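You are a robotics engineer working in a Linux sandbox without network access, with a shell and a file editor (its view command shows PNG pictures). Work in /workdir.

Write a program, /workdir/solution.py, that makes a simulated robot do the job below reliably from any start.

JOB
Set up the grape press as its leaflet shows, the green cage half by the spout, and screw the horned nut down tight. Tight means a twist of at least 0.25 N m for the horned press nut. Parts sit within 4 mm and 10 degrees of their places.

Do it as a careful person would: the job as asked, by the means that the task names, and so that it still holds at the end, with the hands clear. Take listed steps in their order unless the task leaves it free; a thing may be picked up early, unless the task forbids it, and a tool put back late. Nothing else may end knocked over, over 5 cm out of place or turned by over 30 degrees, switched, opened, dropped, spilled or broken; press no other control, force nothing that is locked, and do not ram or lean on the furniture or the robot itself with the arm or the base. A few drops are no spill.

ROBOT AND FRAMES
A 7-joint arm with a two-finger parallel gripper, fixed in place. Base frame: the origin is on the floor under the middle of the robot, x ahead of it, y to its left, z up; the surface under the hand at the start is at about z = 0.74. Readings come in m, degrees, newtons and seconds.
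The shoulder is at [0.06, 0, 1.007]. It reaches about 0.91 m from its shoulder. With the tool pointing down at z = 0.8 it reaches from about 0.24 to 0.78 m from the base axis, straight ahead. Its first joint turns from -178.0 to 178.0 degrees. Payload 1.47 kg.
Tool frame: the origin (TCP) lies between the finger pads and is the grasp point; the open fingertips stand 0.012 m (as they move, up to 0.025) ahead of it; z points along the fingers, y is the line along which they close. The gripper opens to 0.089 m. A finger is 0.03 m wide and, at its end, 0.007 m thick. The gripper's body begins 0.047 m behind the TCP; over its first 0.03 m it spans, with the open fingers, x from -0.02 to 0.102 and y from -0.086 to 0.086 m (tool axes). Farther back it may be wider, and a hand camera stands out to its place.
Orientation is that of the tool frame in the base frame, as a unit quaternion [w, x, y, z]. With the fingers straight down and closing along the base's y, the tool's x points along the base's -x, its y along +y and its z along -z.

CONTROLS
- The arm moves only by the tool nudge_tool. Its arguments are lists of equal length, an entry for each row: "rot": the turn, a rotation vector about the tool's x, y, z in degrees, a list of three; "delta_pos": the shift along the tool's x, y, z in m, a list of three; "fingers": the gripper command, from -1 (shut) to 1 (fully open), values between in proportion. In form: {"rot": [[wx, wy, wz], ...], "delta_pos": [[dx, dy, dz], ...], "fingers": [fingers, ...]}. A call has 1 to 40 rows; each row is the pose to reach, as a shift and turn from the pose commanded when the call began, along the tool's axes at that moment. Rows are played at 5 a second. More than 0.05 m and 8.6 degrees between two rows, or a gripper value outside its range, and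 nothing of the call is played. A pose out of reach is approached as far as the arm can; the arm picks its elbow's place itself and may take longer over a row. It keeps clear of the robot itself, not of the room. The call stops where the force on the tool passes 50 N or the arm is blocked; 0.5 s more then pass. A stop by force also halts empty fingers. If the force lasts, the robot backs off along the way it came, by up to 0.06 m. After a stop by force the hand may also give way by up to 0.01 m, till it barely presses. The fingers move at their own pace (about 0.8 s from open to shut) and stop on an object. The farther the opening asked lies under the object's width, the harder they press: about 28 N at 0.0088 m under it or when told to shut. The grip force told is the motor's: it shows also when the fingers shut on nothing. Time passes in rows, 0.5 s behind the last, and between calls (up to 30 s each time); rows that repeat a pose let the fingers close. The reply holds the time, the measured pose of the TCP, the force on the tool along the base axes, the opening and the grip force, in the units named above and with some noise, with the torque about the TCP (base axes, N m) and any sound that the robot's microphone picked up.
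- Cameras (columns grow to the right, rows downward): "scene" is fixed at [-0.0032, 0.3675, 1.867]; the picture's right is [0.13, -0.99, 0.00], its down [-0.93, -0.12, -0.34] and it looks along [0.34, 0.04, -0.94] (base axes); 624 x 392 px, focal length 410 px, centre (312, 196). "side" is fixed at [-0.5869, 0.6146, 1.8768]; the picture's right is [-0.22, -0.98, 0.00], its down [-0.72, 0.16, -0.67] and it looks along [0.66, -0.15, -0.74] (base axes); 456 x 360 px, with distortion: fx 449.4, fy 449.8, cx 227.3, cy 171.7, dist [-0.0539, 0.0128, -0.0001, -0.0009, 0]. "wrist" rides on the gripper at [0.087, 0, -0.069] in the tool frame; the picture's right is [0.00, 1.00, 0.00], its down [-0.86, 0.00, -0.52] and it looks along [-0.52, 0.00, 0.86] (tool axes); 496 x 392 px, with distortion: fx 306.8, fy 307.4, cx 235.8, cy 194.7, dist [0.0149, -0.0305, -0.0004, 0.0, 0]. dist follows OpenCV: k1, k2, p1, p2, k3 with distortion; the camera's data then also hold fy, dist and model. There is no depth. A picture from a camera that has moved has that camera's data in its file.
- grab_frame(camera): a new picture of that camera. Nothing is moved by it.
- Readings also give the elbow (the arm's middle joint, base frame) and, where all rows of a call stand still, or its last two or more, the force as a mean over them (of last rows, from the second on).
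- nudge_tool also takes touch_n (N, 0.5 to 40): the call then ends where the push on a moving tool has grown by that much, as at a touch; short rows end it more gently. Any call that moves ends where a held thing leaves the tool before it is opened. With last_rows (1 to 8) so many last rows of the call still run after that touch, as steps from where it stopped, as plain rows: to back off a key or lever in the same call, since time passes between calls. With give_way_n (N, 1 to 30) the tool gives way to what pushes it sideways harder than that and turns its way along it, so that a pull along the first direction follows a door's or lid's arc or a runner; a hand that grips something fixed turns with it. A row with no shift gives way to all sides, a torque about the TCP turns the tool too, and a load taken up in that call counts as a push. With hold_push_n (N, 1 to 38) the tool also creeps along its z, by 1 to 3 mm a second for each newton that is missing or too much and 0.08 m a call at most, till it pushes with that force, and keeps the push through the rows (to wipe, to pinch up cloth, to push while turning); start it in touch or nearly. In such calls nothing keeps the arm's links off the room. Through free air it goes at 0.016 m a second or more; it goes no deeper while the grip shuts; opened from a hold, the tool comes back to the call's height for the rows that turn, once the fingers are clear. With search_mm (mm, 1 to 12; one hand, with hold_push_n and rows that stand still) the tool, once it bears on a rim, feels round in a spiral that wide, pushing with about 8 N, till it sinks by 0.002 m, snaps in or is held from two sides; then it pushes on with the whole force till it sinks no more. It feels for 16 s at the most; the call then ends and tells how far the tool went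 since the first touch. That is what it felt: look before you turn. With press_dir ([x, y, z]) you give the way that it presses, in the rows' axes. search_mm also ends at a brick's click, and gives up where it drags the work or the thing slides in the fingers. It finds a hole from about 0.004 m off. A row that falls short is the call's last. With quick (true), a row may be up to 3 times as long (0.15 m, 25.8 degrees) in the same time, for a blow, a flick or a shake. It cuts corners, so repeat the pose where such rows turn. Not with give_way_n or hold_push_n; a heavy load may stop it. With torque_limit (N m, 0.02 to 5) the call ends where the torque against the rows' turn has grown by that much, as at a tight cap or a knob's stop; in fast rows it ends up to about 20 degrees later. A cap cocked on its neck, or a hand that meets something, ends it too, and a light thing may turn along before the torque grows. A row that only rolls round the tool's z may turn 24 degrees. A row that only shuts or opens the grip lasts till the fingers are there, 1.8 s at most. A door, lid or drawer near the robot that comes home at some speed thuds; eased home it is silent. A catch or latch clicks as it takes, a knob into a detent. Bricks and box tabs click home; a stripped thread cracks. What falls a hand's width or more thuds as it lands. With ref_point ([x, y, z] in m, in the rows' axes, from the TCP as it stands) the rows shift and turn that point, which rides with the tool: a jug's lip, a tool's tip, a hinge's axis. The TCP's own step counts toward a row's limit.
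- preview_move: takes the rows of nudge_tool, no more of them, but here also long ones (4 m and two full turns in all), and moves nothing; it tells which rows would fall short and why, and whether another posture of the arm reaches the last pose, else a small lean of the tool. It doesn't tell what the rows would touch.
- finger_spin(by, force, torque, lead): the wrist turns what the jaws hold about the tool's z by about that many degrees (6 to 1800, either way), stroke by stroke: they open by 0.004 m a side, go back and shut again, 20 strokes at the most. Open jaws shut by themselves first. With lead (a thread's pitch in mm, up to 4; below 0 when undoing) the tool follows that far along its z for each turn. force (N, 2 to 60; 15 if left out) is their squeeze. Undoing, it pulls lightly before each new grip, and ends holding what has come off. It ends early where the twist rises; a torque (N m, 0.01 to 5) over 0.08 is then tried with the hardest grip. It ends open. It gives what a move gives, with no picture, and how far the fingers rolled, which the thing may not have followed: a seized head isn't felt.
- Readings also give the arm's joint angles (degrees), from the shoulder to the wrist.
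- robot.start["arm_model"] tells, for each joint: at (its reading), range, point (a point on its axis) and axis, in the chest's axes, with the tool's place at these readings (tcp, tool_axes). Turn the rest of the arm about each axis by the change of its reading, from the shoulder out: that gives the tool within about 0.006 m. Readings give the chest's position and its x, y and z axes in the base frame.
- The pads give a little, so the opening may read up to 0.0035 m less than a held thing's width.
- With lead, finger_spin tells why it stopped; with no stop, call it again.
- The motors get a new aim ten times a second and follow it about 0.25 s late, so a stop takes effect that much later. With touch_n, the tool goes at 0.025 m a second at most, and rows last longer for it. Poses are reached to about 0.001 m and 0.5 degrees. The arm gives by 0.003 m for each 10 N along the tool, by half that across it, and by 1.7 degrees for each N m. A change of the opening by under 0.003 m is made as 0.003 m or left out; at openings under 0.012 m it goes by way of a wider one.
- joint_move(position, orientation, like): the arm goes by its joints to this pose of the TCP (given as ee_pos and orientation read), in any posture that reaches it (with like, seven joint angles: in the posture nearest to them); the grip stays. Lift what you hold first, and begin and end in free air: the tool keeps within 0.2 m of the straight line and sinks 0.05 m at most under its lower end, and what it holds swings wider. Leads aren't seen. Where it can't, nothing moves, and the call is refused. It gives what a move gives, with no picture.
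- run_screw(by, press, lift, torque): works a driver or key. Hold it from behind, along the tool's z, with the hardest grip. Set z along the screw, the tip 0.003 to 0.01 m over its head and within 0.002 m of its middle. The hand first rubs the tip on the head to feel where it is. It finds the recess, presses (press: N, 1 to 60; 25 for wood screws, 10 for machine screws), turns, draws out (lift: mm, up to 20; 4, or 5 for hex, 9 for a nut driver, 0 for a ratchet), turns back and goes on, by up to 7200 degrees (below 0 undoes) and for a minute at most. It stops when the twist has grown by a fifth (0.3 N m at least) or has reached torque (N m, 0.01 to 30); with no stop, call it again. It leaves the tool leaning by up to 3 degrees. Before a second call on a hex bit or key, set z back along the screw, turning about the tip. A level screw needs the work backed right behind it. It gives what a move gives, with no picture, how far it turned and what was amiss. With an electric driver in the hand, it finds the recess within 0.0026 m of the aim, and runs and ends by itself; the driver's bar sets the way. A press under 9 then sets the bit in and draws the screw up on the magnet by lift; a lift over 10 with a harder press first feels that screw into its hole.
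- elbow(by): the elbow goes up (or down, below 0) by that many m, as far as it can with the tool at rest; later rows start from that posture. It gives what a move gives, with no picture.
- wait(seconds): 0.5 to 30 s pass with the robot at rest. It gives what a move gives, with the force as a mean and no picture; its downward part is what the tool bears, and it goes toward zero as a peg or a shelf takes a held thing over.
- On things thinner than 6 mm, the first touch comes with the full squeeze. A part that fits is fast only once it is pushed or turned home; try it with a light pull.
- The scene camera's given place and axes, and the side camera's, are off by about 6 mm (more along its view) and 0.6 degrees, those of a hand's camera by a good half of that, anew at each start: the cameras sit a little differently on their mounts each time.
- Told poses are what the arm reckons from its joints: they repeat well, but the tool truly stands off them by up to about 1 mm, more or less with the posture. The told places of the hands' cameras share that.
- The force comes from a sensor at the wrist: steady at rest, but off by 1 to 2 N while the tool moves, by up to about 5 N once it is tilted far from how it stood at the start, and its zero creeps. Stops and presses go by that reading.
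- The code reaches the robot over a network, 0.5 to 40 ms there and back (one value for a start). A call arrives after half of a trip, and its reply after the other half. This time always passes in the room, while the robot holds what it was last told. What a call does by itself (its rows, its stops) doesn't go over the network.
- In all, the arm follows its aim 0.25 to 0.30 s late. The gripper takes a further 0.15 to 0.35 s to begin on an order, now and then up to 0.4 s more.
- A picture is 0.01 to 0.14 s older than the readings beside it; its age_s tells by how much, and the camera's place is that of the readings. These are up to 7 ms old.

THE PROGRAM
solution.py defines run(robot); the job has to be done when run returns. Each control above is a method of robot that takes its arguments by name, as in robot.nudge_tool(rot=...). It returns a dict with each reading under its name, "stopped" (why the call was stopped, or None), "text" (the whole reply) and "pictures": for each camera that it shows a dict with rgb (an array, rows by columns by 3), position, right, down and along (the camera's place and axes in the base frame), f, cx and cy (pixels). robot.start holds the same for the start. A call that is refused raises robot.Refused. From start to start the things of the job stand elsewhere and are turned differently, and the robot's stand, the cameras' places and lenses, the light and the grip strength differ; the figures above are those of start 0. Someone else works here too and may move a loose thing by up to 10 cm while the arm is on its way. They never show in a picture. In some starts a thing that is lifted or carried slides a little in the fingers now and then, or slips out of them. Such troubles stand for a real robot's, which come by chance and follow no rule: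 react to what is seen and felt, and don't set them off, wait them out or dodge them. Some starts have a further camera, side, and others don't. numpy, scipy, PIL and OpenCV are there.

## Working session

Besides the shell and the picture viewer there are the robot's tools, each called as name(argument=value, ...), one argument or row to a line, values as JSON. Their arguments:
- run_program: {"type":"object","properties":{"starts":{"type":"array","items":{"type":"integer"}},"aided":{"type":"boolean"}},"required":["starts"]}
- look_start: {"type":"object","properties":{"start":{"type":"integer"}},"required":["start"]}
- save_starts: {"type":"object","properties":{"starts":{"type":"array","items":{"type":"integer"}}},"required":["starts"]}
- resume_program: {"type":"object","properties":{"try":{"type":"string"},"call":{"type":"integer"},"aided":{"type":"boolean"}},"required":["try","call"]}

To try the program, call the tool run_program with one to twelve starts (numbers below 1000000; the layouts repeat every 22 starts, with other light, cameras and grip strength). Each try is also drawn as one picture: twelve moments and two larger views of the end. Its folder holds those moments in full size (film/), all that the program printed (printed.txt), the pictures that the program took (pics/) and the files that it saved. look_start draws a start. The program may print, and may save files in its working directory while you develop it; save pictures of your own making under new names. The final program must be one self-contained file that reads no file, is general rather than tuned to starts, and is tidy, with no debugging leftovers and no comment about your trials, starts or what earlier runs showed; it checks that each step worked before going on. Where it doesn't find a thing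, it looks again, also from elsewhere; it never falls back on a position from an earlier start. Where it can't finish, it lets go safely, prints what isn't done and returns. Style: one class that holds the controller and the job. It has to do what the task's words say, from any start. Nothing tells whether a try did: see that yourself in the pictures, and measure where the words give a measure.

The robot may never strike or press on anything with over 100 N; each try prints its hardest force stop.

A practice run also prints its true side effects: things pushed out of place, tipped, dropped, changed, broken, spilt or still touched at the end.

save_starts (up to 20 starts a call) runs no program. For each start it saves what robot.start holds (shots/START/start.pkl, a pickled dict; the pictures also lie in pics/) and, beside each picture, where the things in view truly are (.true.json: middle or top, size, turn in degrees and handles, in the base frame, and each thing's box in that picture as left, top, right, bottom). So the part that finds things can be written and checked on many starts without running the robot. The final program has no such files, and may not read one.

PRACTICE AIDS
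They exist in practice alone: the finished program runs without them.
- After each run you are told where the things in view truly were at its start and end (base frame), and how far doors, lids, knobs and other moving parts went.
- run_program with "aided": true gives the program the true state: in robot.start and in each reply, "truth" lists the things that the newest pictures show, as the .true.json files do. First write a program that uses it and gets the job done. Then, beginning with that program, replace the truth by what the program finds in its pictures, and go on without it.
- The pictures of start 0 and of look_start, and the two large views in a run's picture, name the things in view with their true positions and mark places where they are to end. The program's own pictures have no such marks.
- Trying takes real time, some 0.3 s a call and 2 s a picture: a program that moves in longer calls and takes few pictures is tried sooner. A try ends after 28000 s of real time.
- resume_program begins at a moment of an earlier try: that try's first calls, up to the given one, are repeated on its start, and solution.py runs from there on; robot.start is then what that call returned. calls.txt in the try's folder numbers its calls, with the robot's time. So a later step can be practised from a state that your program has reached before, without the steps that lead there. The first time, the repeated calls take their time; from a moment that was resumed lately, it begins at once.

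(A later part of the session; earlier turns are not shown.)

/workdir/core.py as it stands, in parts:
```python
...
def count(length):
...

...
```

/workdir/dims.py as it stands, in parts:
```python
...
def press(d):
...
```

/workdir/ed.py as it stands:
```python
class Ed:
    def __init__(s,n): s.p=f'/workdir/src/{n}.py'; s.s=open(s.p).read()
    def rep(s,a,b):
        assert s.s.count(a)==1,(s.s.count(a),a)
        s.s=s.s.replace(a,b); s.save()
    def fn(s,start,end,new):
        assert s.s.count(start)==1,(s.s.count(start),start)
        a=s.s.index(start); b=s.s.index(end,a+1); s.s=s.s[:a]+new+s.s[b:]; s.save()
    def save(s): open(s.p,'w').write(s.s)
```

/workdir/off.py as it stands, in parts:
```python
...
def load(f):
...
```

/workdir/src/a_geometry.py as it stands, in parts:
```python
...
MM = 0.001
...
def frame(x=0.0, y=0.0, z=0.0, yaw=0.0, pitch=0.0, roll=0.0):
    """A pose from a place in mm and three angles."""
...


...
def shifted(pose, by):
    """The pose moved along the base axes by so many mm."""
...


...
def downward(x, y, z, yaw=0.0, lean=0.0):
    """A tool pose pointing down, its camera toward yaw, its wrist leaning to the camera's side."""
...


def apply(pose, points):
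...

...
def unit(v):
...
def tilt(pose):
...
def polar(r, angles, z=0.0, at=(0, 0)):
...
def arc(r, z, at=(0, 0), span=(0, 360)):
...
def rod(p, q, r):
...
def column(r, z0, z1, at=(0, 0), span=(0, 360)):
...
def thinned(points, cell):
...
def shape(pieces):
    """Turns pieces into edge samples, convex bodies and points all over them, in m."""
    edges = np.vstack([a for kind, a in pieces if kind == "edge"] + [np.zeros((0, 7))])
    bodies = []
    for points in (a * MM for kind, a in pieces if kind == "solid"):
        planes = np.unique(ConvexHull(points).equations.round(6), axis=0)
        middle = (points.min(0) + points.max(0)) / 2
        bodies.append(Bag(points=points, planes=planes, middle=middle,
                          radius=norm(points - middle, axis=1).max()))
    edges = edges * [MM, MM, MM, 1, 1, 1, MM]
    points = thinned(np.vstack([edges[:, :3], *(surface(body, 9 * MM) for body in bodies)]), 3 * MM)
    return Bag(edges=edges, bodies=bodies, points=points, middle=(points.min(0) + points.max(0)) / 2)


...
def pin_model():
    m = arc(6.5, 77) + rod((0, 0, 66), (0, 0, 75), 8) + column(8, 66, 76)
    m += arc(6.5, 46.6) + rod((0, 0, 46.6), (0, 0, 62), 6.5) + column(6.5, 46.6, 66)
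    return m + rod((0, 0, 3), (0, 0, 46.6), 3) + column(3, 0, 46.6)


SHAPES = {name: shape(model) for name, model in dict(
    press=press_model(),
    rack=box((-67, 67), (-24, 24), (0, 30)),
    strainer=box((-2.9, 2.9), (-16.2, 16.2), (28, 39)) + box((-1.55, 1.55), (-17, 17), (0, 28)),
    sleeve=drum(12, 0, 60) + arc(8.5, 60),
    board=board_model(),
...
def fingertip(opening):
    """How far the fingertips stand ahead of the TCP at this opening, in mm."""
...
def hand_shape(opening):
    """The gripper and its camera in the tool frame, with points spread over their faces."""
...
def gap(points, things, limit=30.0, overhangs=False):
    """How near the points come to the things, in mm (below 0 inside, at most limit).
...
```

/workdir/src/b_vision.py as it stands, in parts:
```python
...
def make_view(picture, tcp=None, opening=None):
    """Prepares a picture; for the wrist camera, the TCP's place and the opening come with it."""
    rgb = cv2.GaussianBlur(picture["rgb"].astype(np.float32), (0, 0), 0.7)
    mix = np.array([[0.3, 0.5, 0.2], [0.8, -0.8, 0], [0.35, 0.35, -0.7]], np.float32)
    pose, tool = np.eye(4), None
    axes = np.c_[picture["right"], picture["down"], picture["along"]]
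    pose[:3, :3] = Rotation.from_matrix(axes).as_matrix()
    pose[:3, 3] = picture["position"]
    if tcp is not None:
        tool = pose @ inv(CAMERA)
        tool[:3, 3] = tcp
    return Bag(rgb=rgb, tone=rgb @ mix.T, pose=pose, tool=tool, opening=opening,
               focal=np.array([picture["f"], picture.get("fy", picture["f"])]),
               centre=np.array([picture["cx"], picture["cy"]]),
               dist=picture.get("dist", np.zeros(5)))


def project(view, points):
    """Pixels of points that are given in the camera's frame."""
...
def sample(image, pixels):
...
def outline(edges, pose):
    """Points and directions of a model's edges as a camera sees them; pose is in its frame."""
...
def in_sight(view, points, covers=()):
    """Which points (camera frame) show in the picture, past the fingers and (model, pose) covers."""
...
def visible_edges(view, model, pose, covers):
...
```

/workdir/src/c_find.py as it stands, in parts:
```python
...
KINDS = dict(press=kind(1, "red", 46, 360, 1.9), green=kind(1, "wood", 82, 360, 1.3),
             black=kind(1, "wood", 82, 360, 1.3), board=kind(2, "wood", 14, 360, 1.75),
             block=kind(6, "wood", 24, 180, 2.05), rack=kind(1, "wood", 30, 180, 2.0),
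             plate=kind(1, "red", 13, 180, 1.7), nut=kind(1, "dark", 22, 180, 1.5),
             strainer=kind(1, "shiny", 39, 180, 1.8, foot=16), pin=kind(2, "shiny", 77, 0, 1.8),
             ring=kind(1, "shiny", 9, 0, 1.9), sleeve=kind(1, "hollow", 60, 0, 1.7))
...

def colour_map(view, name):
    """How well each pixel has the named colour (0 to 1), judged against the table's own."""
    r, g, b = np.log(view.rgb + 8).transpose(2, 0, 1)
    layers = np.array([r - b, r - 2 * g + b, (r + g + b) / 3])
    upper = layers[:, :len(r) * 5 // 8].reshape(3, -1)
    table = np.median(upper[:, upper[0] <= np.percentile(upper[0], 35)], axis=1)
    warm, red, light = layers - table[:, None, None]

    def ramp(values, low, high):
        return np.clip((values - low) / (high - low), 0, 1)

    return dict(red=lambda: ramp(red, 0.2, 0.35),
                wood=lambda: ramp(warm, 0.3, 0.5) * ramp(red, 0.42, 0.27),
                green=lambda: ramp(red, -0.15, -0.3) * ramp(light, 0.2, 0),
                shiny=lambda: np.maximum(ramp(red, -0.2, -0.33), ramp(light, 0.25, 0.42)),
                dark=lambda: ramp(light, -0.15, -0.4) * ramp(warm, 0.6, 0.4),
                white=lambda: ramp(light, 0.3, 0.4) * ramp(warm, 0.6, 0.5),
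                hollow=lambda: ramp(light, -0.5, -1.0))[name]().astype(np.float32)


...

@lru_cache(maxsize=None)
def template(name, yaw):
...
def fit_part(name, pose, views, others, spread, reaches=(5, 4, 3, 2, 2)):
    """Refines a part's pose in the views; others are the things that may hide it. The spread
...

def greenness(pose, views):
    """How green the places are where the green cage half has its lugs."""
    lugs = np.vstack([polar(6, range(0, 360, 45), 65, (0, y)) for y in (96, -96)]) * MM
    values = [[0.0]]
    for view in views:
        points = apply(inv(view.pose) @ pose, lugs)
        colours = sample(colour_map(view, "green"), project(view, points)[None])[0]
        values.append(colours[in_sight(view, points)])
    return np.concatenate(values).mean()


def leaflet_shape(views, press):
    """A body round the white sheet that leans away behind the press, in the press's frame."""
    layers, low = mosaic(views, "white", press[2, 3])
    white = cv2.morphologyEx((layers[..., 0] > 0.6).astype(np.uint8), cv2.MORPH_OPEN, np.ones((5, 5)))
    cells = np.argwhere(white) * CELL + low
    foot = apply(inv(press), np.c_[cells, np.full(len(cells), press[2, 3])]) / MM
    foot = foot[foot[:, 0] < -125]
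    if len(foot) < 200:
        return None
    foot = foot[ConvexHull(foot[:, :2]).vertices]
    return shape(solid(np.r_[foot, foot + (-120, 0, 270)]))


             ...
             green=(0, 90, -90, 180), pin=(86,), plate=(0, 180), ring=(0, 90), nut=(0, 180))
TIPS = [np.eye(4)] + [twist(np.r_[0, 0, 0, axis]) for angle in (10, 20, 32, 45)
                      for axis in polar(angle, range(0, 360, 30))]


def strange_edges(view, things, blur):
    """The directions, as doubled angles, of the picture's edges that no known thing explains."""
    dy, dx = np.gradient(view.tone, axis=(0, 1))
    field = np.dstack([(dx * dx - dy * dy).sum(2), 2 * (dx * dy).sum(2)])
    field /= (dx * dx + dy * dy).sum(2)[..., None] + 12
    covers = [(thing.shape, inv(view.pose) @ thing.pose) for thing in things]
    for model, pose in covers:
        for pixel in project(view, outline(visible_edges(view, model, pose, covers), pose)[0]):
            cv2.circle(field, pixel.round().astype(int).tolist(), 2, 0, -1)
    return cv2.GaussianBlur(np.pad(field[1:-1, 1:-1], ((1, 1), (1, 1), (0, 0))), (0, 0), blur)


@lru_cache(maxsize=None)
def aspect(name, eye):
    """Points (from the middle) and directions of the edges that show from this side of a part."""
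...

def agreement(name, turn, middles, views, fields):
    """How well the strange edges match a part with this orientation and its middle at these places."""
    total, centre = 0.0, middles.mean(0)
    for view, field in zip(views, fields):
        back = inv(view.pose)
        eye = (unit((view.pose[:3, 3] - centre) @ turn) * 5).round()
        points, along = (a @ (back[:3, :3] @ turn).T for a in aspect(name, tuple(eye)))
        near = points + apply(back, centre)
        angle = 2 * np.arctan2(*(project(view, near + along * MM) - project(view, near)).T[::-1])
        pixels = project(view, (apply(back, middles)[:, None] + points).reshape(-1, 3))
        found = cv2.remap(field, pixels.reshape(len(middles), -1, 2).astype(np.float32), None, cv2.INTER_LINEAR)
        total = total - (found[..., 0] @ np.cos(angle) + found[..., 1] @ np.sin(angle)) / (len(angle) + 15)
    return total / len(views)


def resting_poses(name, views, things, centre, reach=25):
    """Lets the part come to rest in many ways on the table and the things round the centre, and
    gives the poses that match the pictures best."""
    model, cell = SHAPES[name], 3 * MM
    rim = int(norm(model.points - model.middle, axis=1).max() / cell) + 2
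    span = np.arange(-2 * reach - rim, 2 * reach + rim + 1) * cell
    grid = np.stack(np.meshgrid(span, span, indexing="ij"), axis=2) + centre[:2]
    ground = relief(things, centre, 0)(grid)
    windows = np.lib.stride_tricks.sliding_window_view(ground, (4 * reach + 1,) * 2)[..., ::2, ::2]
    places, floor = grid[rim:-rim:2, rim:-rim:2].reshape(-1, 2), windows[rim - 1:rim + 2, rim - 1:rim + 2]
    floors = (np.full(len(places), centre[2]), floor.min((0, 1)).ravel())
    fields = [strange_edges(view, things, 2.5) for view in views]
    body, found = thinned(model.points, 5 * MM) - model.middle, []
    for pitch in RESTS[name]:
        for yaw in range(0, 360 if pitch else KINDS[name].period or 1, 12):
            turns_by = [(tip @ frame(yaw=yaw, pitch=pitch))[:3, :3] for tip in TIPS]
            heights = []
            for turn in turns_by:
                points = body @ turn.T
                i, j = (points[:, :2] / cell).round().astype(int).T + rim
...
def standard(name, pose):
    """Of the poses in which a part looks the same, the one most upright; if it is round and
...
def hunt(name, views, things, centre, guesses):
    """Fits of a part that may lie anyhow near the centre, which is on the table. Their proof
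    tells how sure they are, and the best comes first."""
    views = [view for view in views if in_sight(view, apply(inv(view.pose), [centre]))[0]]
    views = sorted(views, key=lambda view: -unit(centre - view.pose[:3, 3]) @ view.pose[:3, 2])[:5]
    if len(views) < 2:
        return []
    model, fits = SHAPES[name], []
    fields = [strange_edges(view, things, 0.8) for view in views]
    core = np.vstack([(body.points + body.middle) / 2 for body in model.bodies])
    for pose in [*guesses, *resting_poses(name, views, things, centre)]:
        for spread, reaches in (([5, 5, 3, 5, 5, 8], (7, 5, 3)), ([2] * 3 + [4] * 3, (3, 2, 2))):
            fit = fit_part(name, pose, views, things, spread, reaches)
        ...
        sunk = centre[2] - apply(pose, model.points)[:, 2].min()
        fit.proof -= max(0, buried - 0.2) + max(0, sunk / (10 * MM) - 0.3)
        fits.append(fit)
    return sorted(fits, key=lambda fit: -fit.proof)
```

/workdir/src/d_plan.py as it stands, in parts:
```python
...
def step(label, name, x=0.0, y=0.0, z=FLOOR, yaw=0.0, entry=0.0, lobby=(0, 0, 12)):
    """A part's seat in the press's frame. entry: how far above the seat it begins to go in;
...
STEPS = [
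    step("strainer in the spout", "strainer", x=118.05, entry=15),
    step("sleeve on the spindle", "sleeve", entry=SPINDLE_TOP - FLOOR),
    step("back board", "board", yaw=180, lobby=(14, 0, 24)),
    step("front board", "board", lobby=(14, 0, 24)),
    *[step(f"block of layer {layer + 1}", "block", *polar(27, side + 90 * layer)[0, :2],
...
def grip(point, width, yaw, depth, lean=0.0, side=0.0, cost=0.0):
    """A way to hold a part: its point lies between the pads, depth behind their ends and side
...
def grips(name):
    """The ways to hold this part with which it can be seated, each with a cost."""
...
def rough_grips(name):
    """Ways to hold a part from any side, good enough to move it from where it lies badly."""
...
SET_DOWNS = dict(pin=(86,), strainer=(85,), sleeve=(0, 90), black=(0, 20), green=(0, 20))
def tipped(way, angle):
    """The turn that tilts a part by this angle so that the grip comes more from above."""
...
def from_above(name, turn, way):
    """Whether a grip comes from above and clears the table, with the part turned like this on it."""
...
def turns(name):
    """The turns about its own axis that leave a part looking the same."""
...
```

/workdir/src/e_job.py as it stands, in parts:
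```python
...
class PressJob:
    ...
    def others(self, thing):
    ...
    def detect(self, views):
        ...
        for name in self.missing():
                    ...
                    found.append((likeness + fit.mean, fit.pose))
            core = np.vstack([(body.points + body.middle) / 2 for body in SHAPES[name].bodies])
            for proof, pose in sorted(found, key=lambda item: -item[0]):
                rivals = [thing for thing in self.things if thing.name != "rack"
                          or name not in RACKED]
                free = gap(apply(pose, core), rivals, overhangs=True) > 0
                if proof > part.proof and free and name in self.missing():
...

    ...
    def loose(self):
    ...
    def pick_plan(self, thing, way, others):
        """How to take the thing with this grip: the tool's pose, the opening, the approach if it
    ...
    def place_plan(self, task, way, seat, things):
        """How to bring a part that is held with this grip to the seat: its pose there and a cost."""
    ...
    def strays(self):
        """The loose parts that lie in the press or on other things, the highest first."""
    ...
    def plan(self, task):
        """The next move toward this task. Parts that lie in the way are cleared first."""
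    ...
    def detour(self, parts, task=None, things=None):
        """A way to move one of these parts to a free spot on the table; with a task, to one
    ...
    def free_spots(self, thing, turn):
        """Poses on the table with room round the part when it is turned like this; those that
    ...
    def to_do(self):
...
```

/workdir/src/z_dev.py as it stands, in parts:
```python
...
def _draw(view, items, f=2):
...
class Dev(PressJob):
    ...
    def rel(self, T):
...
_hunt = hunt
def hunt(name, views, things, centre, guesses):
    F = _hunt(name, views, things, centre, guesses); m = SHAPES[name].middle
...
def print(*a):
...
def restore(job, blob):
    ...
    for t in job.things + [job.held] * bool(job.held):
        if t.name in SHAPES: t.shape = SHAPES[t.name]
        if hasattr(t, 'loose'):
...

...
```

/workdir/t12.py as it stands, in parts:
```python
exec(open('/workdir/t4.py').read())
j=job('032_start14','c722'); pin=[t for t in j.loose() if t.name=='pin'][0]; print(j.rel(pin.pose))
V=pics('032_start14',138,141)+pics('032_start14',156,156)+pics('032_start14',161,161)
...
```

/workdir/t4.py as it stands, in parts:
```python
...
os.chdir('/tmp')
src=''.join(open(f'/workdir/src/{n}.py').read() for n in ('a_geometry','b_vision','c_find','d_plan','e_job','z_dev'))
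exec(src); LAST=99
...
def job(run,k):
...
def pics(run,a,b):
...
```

View /workdir/v/a.png

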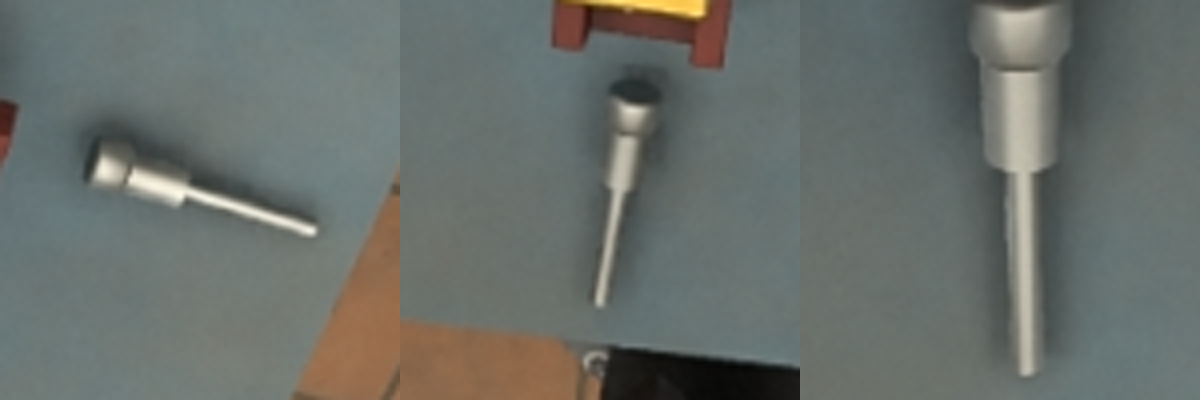

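```bash
cd /workdir && python3 - <<'E'
from ed import Ed
g=Ed('a_geometry')
g.rep('''    m += arc(6.5, 46.6) + rod((0, 0, 46.6), (0, 0, 62), 6.5) + column(6.5, 46.6, 66)
''','''    m += arc(6.5, 46.6) + rod((0, 0, 46.6), (0, 0, 62), 6.5) + column(6.5, 46.6, 66) + arc(2, 0)
''') if 0 else 0
c=Ed('c_find')
c.rep("for angle in (10, 20, 32, 45)\n","for angle in (10, 20, 32, 45, 60)\n")
c.rep('''            cv2.circle(field, pixel.round().astype(int).tolist(), 2, 0, -1)
''','''            cv2.circle(field, pixel.round().astype(int).tolist(), 2, 0, -1)
    printed = cv2.morphologyEx(colour_map(view, "white"), cv2.MORPH_OPEN, np.ones((15, 15)))
    field *= 1 - cv2.dilate(printed, np.ones((9, 9)))[..., None]
''')
c.fn('def greenness(','def leaflet_shape(','''def tint(colour, points, views, others=()):
    """How well the views show this colour at these points, where the other things leave them in sight."""
    values = [[0.0]]
    for view in views:
        back = inv(view.pose)
        colours = sample(colour_map(view, colour), project(view, apply(back, points))[None])[0]
        values.append(colours[in_sight(view, apply(back, points), [(o.shape, back @ o.pose) for o in others])])
    return np.concatenate(values).mean()


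def greenness(pose, views):
    """How green the places are where the green cage half has its lugs."""
    lugs = np.vstack([polar(6, range(0, 360, 45), 65, (0, y)) for y in (96, -96)]) * MM
    return tint("green", apply(pose, lugs), views)


''')
c.rep('''def colour_map(view, name):
    """How well each pixel has the named colour (0 to 1), judged against the table's own."""
''','''def colour_map(view, name):
    """How well each pixel has the named colour (0 to 1), judged against the table's own."""
    if name not in view.colours:
        view.colours[name] = judge_colour(view, name)
    return view.colours[name]


def judge_colour(view, name):
''')
c.rep('''        fit.proof -= max(0, buried - 0.2) + max(0, sunk / (10 * MM) - 0.3)
''','''        fit.proof -= max(0, buried - 0.2) + max(0, sunk / (10 * MM) - 0.3) + 0.15 * (pose[2, 2] < -0.3)
        if name != "sleeve":
            fit.tint = tint(KINDS[name].colour, apply(pose, core[::3]), views, things)
            fit.proof += 0.5 * min(fit.tint, 0.7) - 0.3
''')
b=Ed('b_vision')
b.rep("pose=pose, tool=tool, opening=opening,","pose=pose, tool=tool, opening=opening, colours={},")
E
cat > hb.py <<'E'
exec(open('/workdir/t4.py').read())
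B=[('032_start12','c42',17,'strainer',164,343),('032_start12','c570',110,'black',-84,-121),('032_start13','c265',56,'block',57,-63),('032_start14','c228',49,'board',-94,105),
('032_start15','c181',41,'board',-88,91),('032_start15','c368',77,'black',-103,-129),('032_start15','c453',96,'green',56,-27),('032_start14','c648',138,'pin',174,39),('032_start14','c648',142,'pin',-90,-170),('032_start14','c648',142,'pin',130,330),
('032_start12','c737',149,'ring',184,-53),('032_start12','c799',160,'nut',170,-238),('032_start12','c674',138,'plate',115,-126),('032_start14','c395',88,'green',69,-108),('032_start14','c165',38,'sleeve',39,44)]
for i,(run,k,a,name,x,y) in enumerate(B):
    if sys.argv[1:] and str(i) not in sys.argv[1:]: continue
    j=job(run,k); V=pics(run,a,a+3+(10 if a==142 else 0))
    things=[Bag(name=n,pose=p,shape=SHAPES.get(n) or next(t.shape for t in j.things if t.name==n) if n!='junk' else None) for n,p in pickle.load(open(f'/workdir/runs/{run}/p{a:03d}.pkl','rb'))['things'] if n!='junk']
    if a==142: things=[t for t in things if not(t.name=='pin' and tilt(t.pose)>20)]
    t=time.time(); F=_hunt(name,V,things,apply(j.press.pose,[x*MM,y*MM,0]),[j.press.pose@t.seat for t in j.to_do() if t.name==name][:1]); m=SHAPES[name].middle
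    S=[]
    for f in F:
        if all(abs(apply(f.pose,SHAPES[name].points[::40])-apply(g.pose,SHAPES[name].points[::40])).max()>.012 for g in S): S.append(f)
    print(i,name,'%.0fs'%(time.time()-t),*['%.2f(m%.2f t%.2f)%s'%(f.proof,f.mean,getattr(f,'tint',0),__import__('re').sub(r'\.\d','',j.rel(f.pose))) for f in S[:2]])
E
python3 hb.py
```

```text
0 strainer 5s 1.00(m0.77 t0.96)[156 343 32|-56 85 25] 0.68(m0.62 t0.94)[161 304 36|-59 81 -156]
1 black 63s 0.66(m0.57 t0.45)[-98 -117 81|90 81 -88] 0.21(m0.29 t0.48)[-183 -113 78|49 86 49]
2 block 8s 1.06(m0.83 t0.92)[0 -68 48|-179 -0 -40] 0.50(m0.38 t0.92)[-1 -74 39|-176 -7 -2]
3 board 13s 0.49(m0.48 t0.99)[-95 60 72|150 58 -175] 0.33(m0.43 t0.99)[-85 52 58|144 26 172]
4 board 13s 0.85(m0.75 t0.99)[-93 63 63|147 55 180] 0.69(m0.51 t1.00)[-84 57 57|148 55 2]
5 black 59s 0.53(m0.58 t0.53)[-131 -177 81|58 -0 -180] 0.53(m0.46 t0.60)[-131 -177 -0|54 -0 -0]
6 green 57s 0.43(m0.47 t0.54)[10 -13 41|13 1 -3] 0.30(m0.41 t0.55)[10 -13 41|49 3 -2]
7 pin 5s 0.35(m0.54 t0.21)[213 -7 8|173 87 -0] 0.26(m0.40 t0.22)[178 -4 9|-178 89 180]
8 pin 4s 0.43(m0.48 t0.51)[-208 -65 5|-94 84 0] 0.36(m0.44 t0.65)[-208 -116 4|95 69 -0]
9 pin 5s -0.02(m0.30 t0.00)[44 317 24|4 86 -0] -0.10(m0.30 t0.01)[99 322 27|-172 89 -0]
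10 ring 4s 1.33(m0.85 t0.71)[180 -51 0|29 3 -0] 1.33(m0.85 t0.71)[181 -51 -0|-29 0 0]
11 nut 7s 0.92(m0.64 t0.99)[165 -243 -0|-133 -0 0] 0.63(m0.46 t0.72)[166 -242 0|-151 1 -0]
12 plate 9s 1.21(m0.80 t0.99)[113 -130 0|-75 -0 0] 0.63(m0.39 t0.99)[111 -130 0|115 -0 4]
13 green 60s 0.48(m0.46 t0.52)[140 -98 80|-91 88 -92] 0.37(m0.37 t0.56)[140 -82 85|-101 80 -96]
14 sleeve 6s 0.52(m0.44 t0.00)[33 37 1|-1 0 -0] 0.39(m0.33 t0.00)[15 18 43|45 26 0]
```

```bash
cd /workdir && python3 - <<'E'
from ed import Ed
c=Ed('c_find')
c.fn('''            heights[0] -= 2 * MM
''','''            for turn, middles in (trial''','''            tips, depth = np.argmin(heights, 0), -(body @ turns_by[0][2]).min()
            trials = [(turns_by[k], np.c_[places, heights[k]][(tips == k) | (k == 0)]) for k in range(len(TIPS))]
            trials += [(turns_by[0], np.c_[places, z + depth][heights[0] > z + depth + 4 * MM]) for z in floors]
''')
E
cat > t13.py <<'E'
exec(open('/workdir/t4.py').read())
def crop(v,name,pose,r=55,things=[]):
    back=inv(v.pose); im=_draw(v,[(SHAPES[name],back@pose,[(t.shape,back@t.pose) for t in things])],3)
    u=(project(v,apply(back@pose,[SHAPES[name].middle]))[0]*3).astype(int); u=np.clip(u,0,[1487,1175]); R=3*r
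    return cv2.resize(np.pad(im,((R,R),(R,R),(0,0)))[u[1]:u[1]+2*R,u[0]:u[0]+2*R],(300,300),interpolation=cv2.INTER_AREA)
if __name__=='__main__':
    j=job('032_start15','c181'); P=j.press.pose
    a=[crop(v,'board',P@frame(-93,63,63,147,55,180),80,[j.press]) for v in pics('032_start15',41,44)]
    j=job('032_start14','c722'); P=j.press.pose
    b=[crop(v,'pin',P@frame(243.5,-12.8,3.1,174.8,86,0)) for v in pics('032_start14',138,141)]
    cv2.imwrite('/workdir/v/a.png',np.vstack([np.hstack(a),np.hstack(b)]))
E
python3 t13.py
```

```text
(no output)
```

View /workdir/v/a.png

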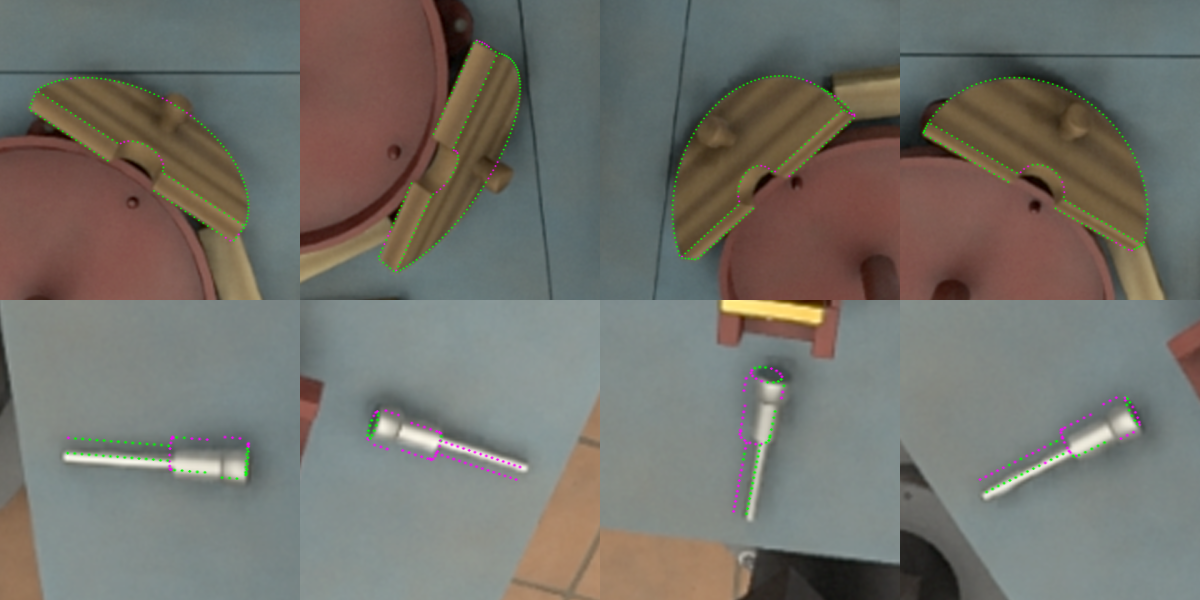

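```bash
cd /workdir && python3 - <<'E'
from ed import Ed
g=Ed('a_geometry')
g.rep('''    return Bag(edges=edges, bodies=bodies, points=points, middle=(points.min(0) + points.max(0)) / 2)
''','''    core = np.vstack([(body.points + body.middle) / 2 for body in bodies] + [np.zeros((0, 3))])
    return Bag(edges=edges, bodies=bodies, points=points, core=thinned(core, 3 * MM),
               middle=(points.min(0) + points.max(0)) / 2)
''')
g.rep('''    """Turns pieces into edge samples, convex bodies and points all over them, in m."""''','''    """Turns pieces into edge samples, convex bodies, points all over them and points in them, in m."""''')
e=Ed('e_job')
e.rep('''            core = np.vstack([(body.points + body.middle) / 2 for body in SHAPES[name].bodies])
''','')
e.rep("gap(apply(pose, core), rivals","gap(apply(pose, SHAPES[name].core), rivals")
c=Ed('c_find')
c.fn('def tint(','def leaflet_shape(','''def greenness(pose, views):
    """How green the places are where the green cage half has its lugs."""
    lugs = np.vstack([polar(6, range(0, 360, 45), 65, (0, y)) for y in (96, -96)]) * MM
    values = [[0.0]]
    for view in views:
        points = apply(inv(view.pose) @ pose, lugs)
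        colours = sample(colour_map(view, "green"), project(view, points)[None])[0]
        values.append(colours[in_sight(view, points)])
    return np.concatenate(values).mean()


''')
c.rep('''    if name not in view.colours:
        view.colours[name] = judge_colour(view, name)
    return view.colours[name]


def judge_colour(view, name):
''','')
Ed('b_vision').rep(" colours={},","")
c.fn('def strange_edges(','@lru_cache','''def traces(name, view, things, blur):
    """What the picture shows that no known thing explains: in two layers the direction of edges,
    as a doubled angle, and in a third the colour of the part that is sought."""
    dy, dx = np.gradient(view.tone, axis=(0, 1))
    energy = (dx * dx + dy * dy).sum(2) + 12
    colour = np.full_like(energy, 0.6) if name == "sleeve" else colour_map(view, KINDS[name].colour)
    field = np.dstack([(dx * dx - dy * dy).sum(2) / energy, 2 * (dx * dy).sum(2) / energy, colour])
    covers = [(thing.shape, inv(view.pose) @ thing.pose) for thing in things]
    for model, pose in covers:
        for pixel in project(view, outline(visible_edges(view, model, pose, covers), pose)[0]):
            cv2.circle(field, pixel.round().astype(int).tolist(), 2, (0, 0, 0.3), -1)
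    paper = cv2.morphologyEx(colour_map(view, "white"), cv2.MORPH_OPEN, np.ones((15, 15)))
    field *= 1 - cv2.dilate(paper, np.ones((9, 9)))[..., None]
    return cv2.GaussianBlur(np.pad(field[1:-1, 1:-1], ((1, 1), (1, 1), (0, 0))), (0, 0), blur)


''')
c.fn('def agreement(','def resting_poses(','''def agreement(name, turn, middles, views, fields):
    """How well the traces match a part with this orientation and its middle at these places."""
    total, centre, model = 0.0, middles.mean(0), SHAPES[name]
    core = model.core[::len(model.core) // 20 + 1] - model.middle
    for view, field in zip(views, fields):
        back = inv(view.pose)
        eye = (unit((view.pose[:3, 3] - centre) @ turn) * 5).round()
        points, along, inner = (a @ (back[:3, :3] @ turn).T for a in (*aspect(name, tuple(eye)), core))
        near, n = points + apply(back, centre), len(points)
        angle = 2 * np.arctan2(*(project(view, near + along * MM) - project(view, near)).T[::-1])
        pixels = project(view, (apply(back, middles)[:, None] + np.r_[points, inner]).reshape(-1, 3))
        found = sample(field, pixels.reshape(len(middles), -1, 2))
        total = total - (found[:, :n, 0] @ np.cos(angle) + found[:, :n, 1] @ np.sin(angle)) / (n + 15)
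        total = total + 0.5 * np.minimum(found[:, n:, 2].mean(1), 0.7) - 0.3
    return total / len(views)


''')
c.rep("fields = [strange_edges(view, things, 2.5) for view in views]","fields = [traces(name, view, things, 2.5) for view in views]")
c.s=c.s[:c.s.index("    model, fits = SHAPES[name], []\n")]+'''    model, fields = SHAPES[name], [traces(name, view, things, 0.8) for view in views]

    def weigh(pose, stages):
        for spread, reaches in stages:
            fit = fit_part(name, pose, views, things, spread, reaches)
            pose = fit.pose = standard(name, fit.pose)
        in_view = min(1, fit.count.sum() / (0.45 * len(model.edges) * len(views)))
        core = apply(pose, model.core[::len(model.core) // 20 + 1])
        buried = np.mean([gap(point[None], things, 0, overhangs=True) < -1 for point in core])
        sunk = (centre[2] - apply(pose, model.points)[:, 2].min()) / MM
        fit.proof = (agreement(name, pose[:3, :3], apply(pose, [model.middle]), views, fields)[0]
                     + (fit.mean - 0.25) * in_view ** 0.5 - 0.15 * (pose[2, 2] < -0.3)
                     - max(0, buried - 0.2) - max(0, sunk - 3) / 10)
        return fit

    coarse, fine = ([5, 5, 3, 5, 5, 8], (7, 5, 3)), ([2, 2, 2, 4, 4, 4], (3, 2, 2))
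    fits = [weigh(pose, [coarse, fine]) for pose in [*guesses, *resting_poses(name, views, things, centre)]]
    for _ in range(2):
        fits.sort(key=lambda fit: -fit.proof)
        fits += [weigh(pose, [fine, fine]) for pose in lookalikes(name, fits[0].pose)]
    return sorted(fits, key=lambda fit: -fit.proof)
'''
c.save()
c.rep('''def hunt(name''','''def lookalikes(name, pose):
    """Poses close by, or turned over, that could be taken for this one."""
    over = frame(z=2 * dict(board=7, plate=4.5).get(name, SHAPES[name].middle[2] / MM), roll=180)
    aside = [shifted(pose, by) for by in polar(4, range(0, 360, 60))]
    return [pose @ over, pose @ frame(yaw=18), pose @ frame(yaw=-18), *aside]


def hunt(name''')
E
sed -i "s/t%.2f)%s'%(f.proof,f.mean,getattr(f,'tint',0),/)%s'%(f.proof,f.mean,/" hb.py; sed -i 's/^        if t.name in SHAPES: t.shape = SHAPES\[t.name\]/&/' src/z_dev.py; (python3 hb.py 0 1 2 3 4 7 8 9 > /tmp/o1 &  python3 hb.py 5 6 10 11 12 13 14 > /tmp/o2; wait); cat /tmp/o1 /tmp/o2
```

```text
0 strainer 8s 1.00(m0.77 )[157 343 32|-62 85 19] 0.68(m0.61 )[161 304 37|-57 80 -154]
1 black 79s 0.76(m0.58 )[-98 -117 81|89 81 -88] 0.54(m0.48 )[-180 -115 82|89 81 91]
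2 block 13s 1.06(m0.84 )[0 -68 48|-179 0 -40] 0.88(m0.70 )[0 -85 49|180 0 44]
3 board 23s 1.01(m0.76 )[-85 52 58|136 60 -13] 0.96(m0.82 )[-96 58 65|136 60 166]
4 board 22s 0.87(m0.67 )[-83 56 55|147 55 -0] 0.85(m0.75 )[-93 63 63|147 55 180]
7 pin 9s 0.54(m0.38 )[242 -9 4|175 86 0] 0.35(m0.45 )[162 -2 12|174 85 180]
8 pin 6s 0.29(m0.51 )[-207 -65 5|-95 84 0] 0.22(m0.40 )[-209 -116 2|91 77 0]
9 pin 9s -0.01(m0.40 )[45 316 24|-172 89 180] -0.09(m0.24 )[89 417 25|166 80 -0]
5 black 76s 0.91(m0.66 )[-131 -177 -0|57 -0 0] 0.60(m0.58 )[-131 -177 81|58 -0 -180]
6 green 85s 0.43(m0.47 )[10 -13 41|13 1 -3] 0.39(m0.46 )[10 -13 41|31 2 -3]
10 ring 8s 1.31(m0.86 )[181 -51 -0|-41 0 -0] 1.29(m0.85 )[180 -51 -0|1 3 -0]
11 nut 11s 0.92(m0.64 )[165 -243 -0|-133 -0 0] 0.63(m0.46 )[166 -242 0|-151 1 -0]
12 plate 13s 1.21(m0.80 )[113 -129 0|-75 -0 0] 0.63(m0.39 )[111 -130 0|115 -0 4]
13 green 76s 0.92(m0.74 )[140 -92 81|-93 84 -92] 0.64(m0.56 )[222 -94 80|-94 84 86]
14 sleeve 9s 1.25(m0.86 )[33 38 36|-26 0 0] 0.71(m0.52 )[33 37 36|92 3 0]
```

```bash
cd /workdir && python3 - <<'E'
from ed import Ed
c=Ed('c_find')
c.rep("thinned(model.points, 5 * MM) - model.middle","thinned(model.points, max(5, rim / 3) * MM) - model.middle")
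c.rep('''black=(0, 90, -90, 180),
             green=(0, 90, -90, 180), pin''','''black=(0, 90, -90),
             green=(0, 90, -90), pin''')
E
cat > t14.py <<'E'
__name__='x'
exec(open('/workdir/t13.py').read())
j=job('032_start15','c542'); P=j.press.pose
for t in j.things:
    if t.name in('green','black'): print(t.name,j.rel(t.pose))
o=[t for t in j.things if t.name!='green']; V=pics('032_start15',96,99)
f=fit_part('green',P@frame(9.6,-10.5,41,-5,1,-3),V,o,[3,3,3,4,4,3]); print(f.mean,j.rel(f.pose))
cv2.imwrite('/workdir/v/a.png',np.hstack([crop(v,'green',f.pose,150,o) for v in V]))
E
python3 t14.py; python3 hb.py 13
```

```text
black [-0.2 0.3 36.0|-179.9 0.0 0.0]
0.6260472536087036 [9.8 -13.8 42.0|-4.7 0.5 -4.1]
13 green 30s 0.92(m0.74 )[140 -92 81|-93 84 -92] 0.64(m0.56 )[222 -94 80|-94 84 86]
```

View /workdir/v/a.png

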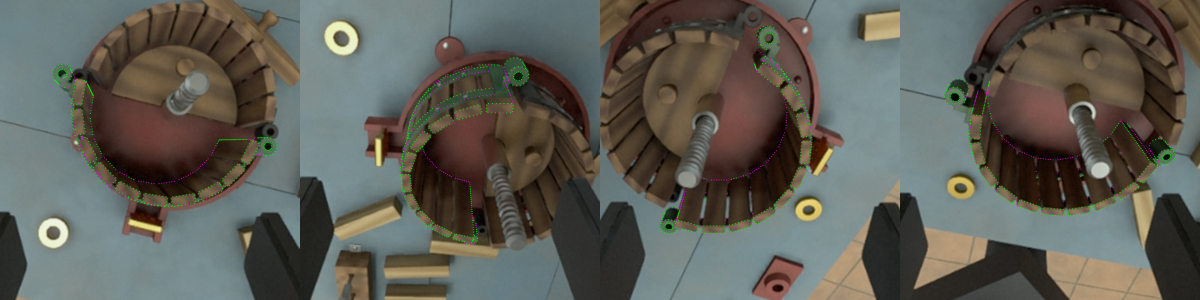

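```bash
cd /workdir && python3 - <<'E'
from ed import Ed
c=Ed('c_find')
c.rep('''    for _ in range(2):
        fits.sort(key=lambda fit: -fit.proof)
        fits += [weigh(pose, [fine, fine]) for pose in lookalikes(name, fits[0].pose)]
    return sorted(fits, key=lambda fit: -fit.proof)
''','''    best = -np.inf
    while (fits := sorted(fits, key=lambda fit: -fit.proof))[0].proof > best + 0.02:
        best = fits[0].proof
        fits += [weigh(pose, [fine, fine]) for pose in lookalikes(name, fits[0].pose)]
    return fits
''')
d=Ed('d_plan')
d.fn('def grip(','def grips(','''def grip(point, width, yaw, depth, lean=0.0, side=0.0, cost=0.0, roll=0.0):
    """A way to hold a part: its point lies between the pads, depth behind their ends and side
    toward the camera. tool and pads are poses in the part's frame; the fingers may close to
    within slack of the width."""
    pads = frame(*point, yaw) @ frame(roll=roll) @ downward(0, 0, 0, 0, lean)
    return Bag(tool=pads @ frame(-side, 0, depth - fingertip(width)), pads=pads, width=width,
               slack=3.5, cost=cost + abs(lean) / 30)


''')
d.fn('def rough_grips(','# The tilts','''def rough_grips(name):
    """Ways to hold a part from any side, good enough to move it from where it lies badly."""
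    around = range(0, 180, 30)
    pinches = dict(    # point, width, yaw, roll
        strainer=[((-2.5, 0, 26), 34, 0, 0), ((0, 0, 33), 8, 90, 0), ((0, 0, 8), 3, 90, 0)],
        sleeve=[((0, 0, z), 24, yaw, 0) for z in (10, 30, 50) for yaw in (0, 30, -30)],
        board=([((42, 0, 29.5), 17.6, yaw, 0) for yaw in around]
               + [((8, y, 7), 14, 0, 90) for y in (-40, 40)]),
        block=[((x, 0, 12), width, 0, roll) for x in (0, -22, 22, -42, 42)
               for width, roll in ((24, 0), (24, 90), (32, 45), (32, -45))],
        pin=[((0, 0, 69), 16, yaw, 0) for yaw in (0, 30, -30)] + [((0, 0, 28), 6, 0, 0)],
        plate=[((x, 0, 5), *way) for x in (-32, 32) for way in ((48, 0, 0), (9, 0, 90))] + [((0, 0, 5), 48, 0, 0)],
        ring=[((0, 0, 5), 36, yaw, 0) for yaw in around] + [((-10, 0, 4.5), 9, 0, 90)],
        nut=[((0, 0, 12), 38, yaw, 0) for yaw in (0, 25, -25)] + [((0, 0, 12), 23, 0, 90)],
    ).get(name) or [((*polar(76.5, a)[0, :2], z), 12, a + 90, 0) for a in range(-81, 82, 18) for z in (10, 72)]
    ways = []
    for (point, width, yaw, roll), flip, lean in product(pinches, (0, 180), range(-180, 180, 15)):
        for depth, side in product((11, 7, 4.2, 1.8), (0, 11, -11)):
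            way = grip(point, width, yaw, depth, lean, side, roll=roll + flip)
            way.cost = (12 / (depth + 2) + abs(side) / 20 + (abs(roll) == 45)
                        + norm(point - SHAPES[name].middle / MM) / 60)
            way.slack = 8
            ways.append(way)
    return ways


''')
Ed('a_geometry').rep("from itertools import islice","from itertools import islice, product")
e=Ed('e_job')
e.rep("if fit.mean < 0.3 and fit.count.sum() > 15:\n            raise RuntimeError(f\"the {thing.name} is not where","if fit.mean < 0.2 and fit.count.sum() > 15:\n            raise RuntimeError(f\"the {thing.name} is not where")
e.rep("        if not -4 < self.width - way.width < 3:","        if self.width < 1.5 or abs(self.width + 0.5 - way.width) > way.slack:")
e.rep("thing.in_hand, thing.way, thing.origin = inv(view.tool) @ fit.pose, way, fit.pose","thing.in_hand, thing.way, thing.origin = inv(view.tool) @ fit.pose, way, fit.pose\n        thing.least = max(1, min(self.width, way.width) - 5 - 4 * (way.slack > 5))    # the opening")
e.rep("if self.width < self.held.way.width - 5 or","if self.width < self.held.least or")
e.rep("abs(pose[2, 1]) > 0.6 or","abs(pose[2, 1]) > 0.7 or")
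e.rep("        return fit_part(thing.name, thing.pose, views, self.others(thing), spread)","        return fit_part(thing.name, thing.pose, views, self.others(thing), spread)")
E
python3 hb.py 6; cat > pb.py <<'E'
exec(open('/workdir/t4.py').read())
B=[('032_start12','c659','black',(-98,-117,81,89,81,-88)),('032_start13','c290','block',None),('032_start14','c351','board',(-85,52,58,136,60,-13)),('032_start15','c353','board',(-83,56,55,147,55,0)),('032_start15','c542','green',(9.8,-13.8,42,-4.7,.5,-4.1))]
import glob
for i,(run,k,name,p) in enumerate(B):
    if sys.argv[1:] and str(i) not in sys.argv[1:]: continue
    if name=='block': k='c%d'%min(int(f.split('statec')[1][:-3]) for f in glob.glob(f'/workdir/runs/{run}/statec*') if int(f.split('statec')[1][:-3])>280)
    j=job(run,k); t=max((t for t in j.loose() if t.name==name),key=lambda t:tilt(t.pose))
    if p: t.pose=j.press.pose@frame(*p)
    task=next(s for s in PressJob.to_do(j) if s.name==name)
    picks=[q for q in (j.pick_plan(t,w,j.others(t)) for w in j.grips(name)+j.rough_grips(name)) if q]
    print(i,k,name,j.rel(t.pose),'strays',[s.name for s in j.strays()],'picks',len(picks))
    try: j.plan(task)
    except RuntimeError: pass
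E
(python3 pb.py 0 1 > /tmp/o1 2>&1 &  python3 pb.py 2 3 4 > /tmp/o2 2>&1; wait); cat /tmp/o1 /tmp/o2 | grep -v "^> plan"
```

```text
6 green 33s 0.66(m0.62 )[9 -13 42|-4 0 -4] 0.43(m0.47 )[10 -13 41|13 1 -3]
Traceback (most recent call last):
  File "/workdir/pb.py", line 7, in <module>
    j=job(run,k); t=max((t for t in j.loose() if t.name==name),key=lambda t:tilt(t.pose))
                    ~~~^^^^^^^^^^^^^^^^^^^^^^^^^^^^^^^^^^^^^^^^^^^^^^^^^^^^^^^^^^^^^^^^^^
ValueError: max() iterable argument is empty
Traceback (most recent call last):
  File "/workdir/pb.py", line 7, in <module>
    j=job(run,k); t=max((t for t in j.loose() if t.name==name),key=lambda t:tilt(t.pose))
                    ~~~^^^^^^^^^^^^^^^^^^^^^^^^^^^^^^^^^^^^^^^^^^^^^^^^^^^^^^^^^^^^^^^^^^
ValueError: max() iterable argument is empty
```

```bash
cd /workdir && sed -i "s/'c659'/'c644'/; s/'c351'/'c335'/; s/'c353'/'c337'/; s/'c542'/'c527'/" pb.py; (python3 pb.py 0 1 > /tmp/o1 2>&1 &  python3 pb.py 2 3 4 > /tmp/o2 2>&1; wait); cat /tmp/o1 /tmp/o2 | grep -v "^> plan"
```

```text
0 c644 black [-98.0 -117.0 81.0|89.0 81.0 -88.0] strays ['black'] picks 60
! plan: no way was found to take the black
1 c281 block [13.1 304.0 0.0|175.6 0.0 0.0] strays [] picks 348
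  plan block [25.4 245.1 0.0|176.2 0.0 0.0] lean 0 app None pads [40.  0. 20.] [0. 0.] tcp 38.0 open 38 cost 8.1 seat [-0.0 -28.8 50.2|-176.0 0.0 0.0]
  (plan took 6.6s cpu)
2 c335 board [-85.0 52.0 58.0|136.0 60.0 -13.0] strays [] picks 63
  plan board [-85.0 52.0 58.0|136.0 60.0 -13.0] lean 24 app None pads [42.   0.  29.5] [ 30. -45.] tcp 44.3 open 31.6 cost -1.0 seat [-72.7 120.1 0.0|120.0 0.0 0.0]
  (plan took 15.0s cpu)
3 c337 board [-83.0 56.0 55.0|147.0 55.0 -0.0] strays [] picks 60
  plan board [-83.0 56.0 55.0|147.0 55.0 -0.0] lean 10 app None pads [42.   0.  29.5] [-180.   45.] tcp 47.2 open 31.6 cost -1.0 seat [-102.8 179.9 0.0|-120.0 0.0 0.0]
  (plan took 14.5s cpu)
4 c527 green [9.8 -13.8 42.0|-4.7 0.5 -4.1] strays ['green'] picks 434
  plan green [9.8 -13.8 42.0|-4.7 0.5 -4.1] lean 4 app None pads [76.5  0.  72. ] [-90.   0.] tcp 85.0 open 25 cost 2.4 seat [0.0 0.0 36.2|-0.0 0.0 0.0]
```

```bash
cd /workdir && python3 - <<'E'
from ed import Ed
e=Ed('e_job')
e.fn('    def detour(','    def free_spots(','''    def detour(self, parts, task=None, things=None):
        """A way to move one of these parts to a free spot on the table; with a task, to one from
        which it can go on to its seat. If it can't be turned upright yet, it is moved as it lies."""
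        name = parts[0].name
        ways = sorted(self.grips(name) + self.rough_grips(name), key=lambda way: (way.slack, way.cost))
        picks = [self.pick_plan(part, way, self.others(part)) for part in parts for way in ways]
        picks = sorted(filter(None, picks), key=lambda pick: pick.cost + 2 * pick.pose[2, 2])
        ends = [way for way in self.grips(name)
                if task and self.place_plan(task, way, self.press.pose @ task.seat, things)]
        for angle in (*SET_DOWNS.get(name, (0, 25, 45, 65)), None):
            options = ((pick, pick.thing.pose if angle is None else tipped(pick.way, angle)) for pick in picks)
            for pick, turn in islice((o for o in options if from_above(name, o[1], o[0].way)), 6):
                if angle is None:
                    onward = (way for way in ways if from_above(name, np.eye(4), way))
                else:
                    onward = sorted(ends, key=lambda way: way.cost) if not 0 < angle < 80 else []
                onward = list(islice((way for way in onward if from_above(name, turn, way)), 4))
                there = Bag(name=name, shape=pick.thing.shape, pose=pick.thing.pose)
                others = self.others(pick.thing)
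                for there.pose in islice(self.free_spots(pick.thing, turn), 72):
                    plans = (self.pick_plan(there, way, others) for way in [pick.way, *onward])
                    good = (plan and plan.approach is None for plan in plans)
                    if next(good) and (not onward or any(good)):
                        return Bag(pick=pick, task=step(name, name), seat=there.pose)
        return None

''')
E
sed -i 's/>280)/>285)/' pb.py;  (python3 pb.py 0  > /tmp/o1 2>&1 &  python3 pb.py 1 > /tmp/o2 2>&1; wait); cat /tmp/o1 /tmp/o2 | grep -v "^> plan"
```

```text
0 c644 black [-98.0 -117.0 81.0|89.0 81.0 -88.0] strays ['black'] picks 60
! plan: no way was found to take the black
1 c298 block [0.7 -68.6 48.4|-179.9 0.6 -40.7] strays ['block'] picks 64
  plan block [0.7 -68.6 48.4|-179.9 0.6 -40.7] lean 4 app None pads [-42.   0.  12.] [0. 0.] tcp 28.2 open 46 cost -1.0 seat [152.5 -154.4 5.0|30.0 -0.0 -25.0]
  (plan took 34.9s cpu)
```

```bash
cd /workdir && python3 - <<'E'
from ed import Ed
e=Ed('e_job')
e.rep('''        ends = [way for way in self.grips(name)
                if task and self.place_plan(task, way, self.press.pose @ task.seat, things)]
''','''        ends = sorted((way for way in ways if task and way.slack < 5),
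                      key=lambda way: not self.place_plan(task, way, self.press.pose @ task.seat, things))
''')
e.rep("onward = sorted(ends, key=lambda way: way.cost) if not","onward = ends if not")
E
cat > t15.py <<'E'
exec(open('/workdir/t4.py').read())
j=job('032_start12','c644'); name='black'; t=[t for t in j.loose() if t.name==name][0]; t.pose=j.press.pose@frame(-98,-117,81,89,81,-88)
picks=[q for q in (j.pick_plan(t,w,j.others(t)) for w in j.grips(name)+j.rough_grips(name)) if q]
import collections
print(collections.Counter((tuple((q.way.pads[:3,3]/MM).round().astype(int).tolist()),tuple(q.way.tool[:3,2].round(1).tolist())) for q in picks))
for a in (0,20): print(a,sum(from_above(name,tipped(q.way,a),q.way) for q in picks))
print(sum(from_above(name,t.pose,q.way) for q in picks))
on=[w for w in j.grips(name)+j.rough_grips(name) if from_above(name,np.eye(4),w) and from_above(name,t.pose,w)]
print(len(on),[(w.pads[:3,3]/MM).round() for w in on[:4]])
print(len(list(j.free_spots(t,t.pose))))
E
python3 t15.py
```

```text
Counter({((12, -76, 72), (1.0, 0.2, 0.3)): 9, ((12, -76, 10), (1.0, 0.2, 0.3)): 8, ((12, -76, 10), (1.0, 0.2, -0.0)): 8, ((12, 76, 10), (1.0, -0.2, 0.3)): 8, ((12, 76, 72), (0.9, -0.1, 0.5)): 8, ((12, 76, 72), (0.7, -0.1, 0.7)): 6, ((12, 76, 10), (0.7, -0.1, 0.7)): 5, ((12, -76, 72), (0.9, 0.1, 0.5)): 4, ((12, 76, 10), (0.9, -0.1, 0.5)): 4})
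0 0
20 0
60
140 [array([ 12., -76.,  10.]), array([ 12., -76.,  10.]), array([ 12., -76.,  10.]), array([ 12., -76.,  10.])]
501
```

```bash
cd /workdir && python3 - <<'E'
from ed import Ed
d=Ed('d_plan')
d.fn('def from_above(','def turns(','''def from_above(name, turn, way):
    """Whether a grip comes from above and clears both the table and the part, with the part
    turned like this on the table."""
    pose, part = turn @ way.tool, Bag(shape=SHAPES[name], pose=turn)
    if pose[2, 2] > -0.55 or abs(pose[2, 1]) > 0.7:
        return False
    points = apply(pose, hand_shape(round(way.width + 5)).points)
    return (points[:, 2].min() > apply(turn, part.shape.points)[:, 2].min() + 0.8 * MM
            and gap(points, [part], 1, overhangs=True) > 0.5)


''')
E
cat >> t15.py <<'E'
print([((w.pads[:3,3]/MM).round(),w.tool[:3,2].round(1)) for w in sorted(on,key=lambda w:w.cost)[:4]])
j.plan(STEPS[10])
E
python3 t15.py | tail -6
```

```text
67 [array([ 12., -76.,  72.]), array([ 12., -76.,  72.]), array([ 12., -76.,  72.]), array([ 12., -76.,  72.])]
501
[(array([ 12., -76.,  72.]), array([ 0.7,  0.1, -0.7])), (array([ 12., -76.,  72.]), array([ 0.7,  0.1, -0.7])), (array([12., 76., 72.]), array([ 0.7, -0.1, -0.7])), (array([12., 76., 72.]), array([ 0.7, -0.1, -0.7]))]
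> plan black cage half
  plan black [-98.0 -117.0 81.0|89.0 81.0 -88.0] lean 15 app None pads [ 11.97 -75.56  72.  ] [ 9. 75.] tcp 68.4 open 26 cost -1.0 seat [25.5 186.7 82.3|-46.0 81.0 -88.0]
  (plan took 20.2s cpu)
```

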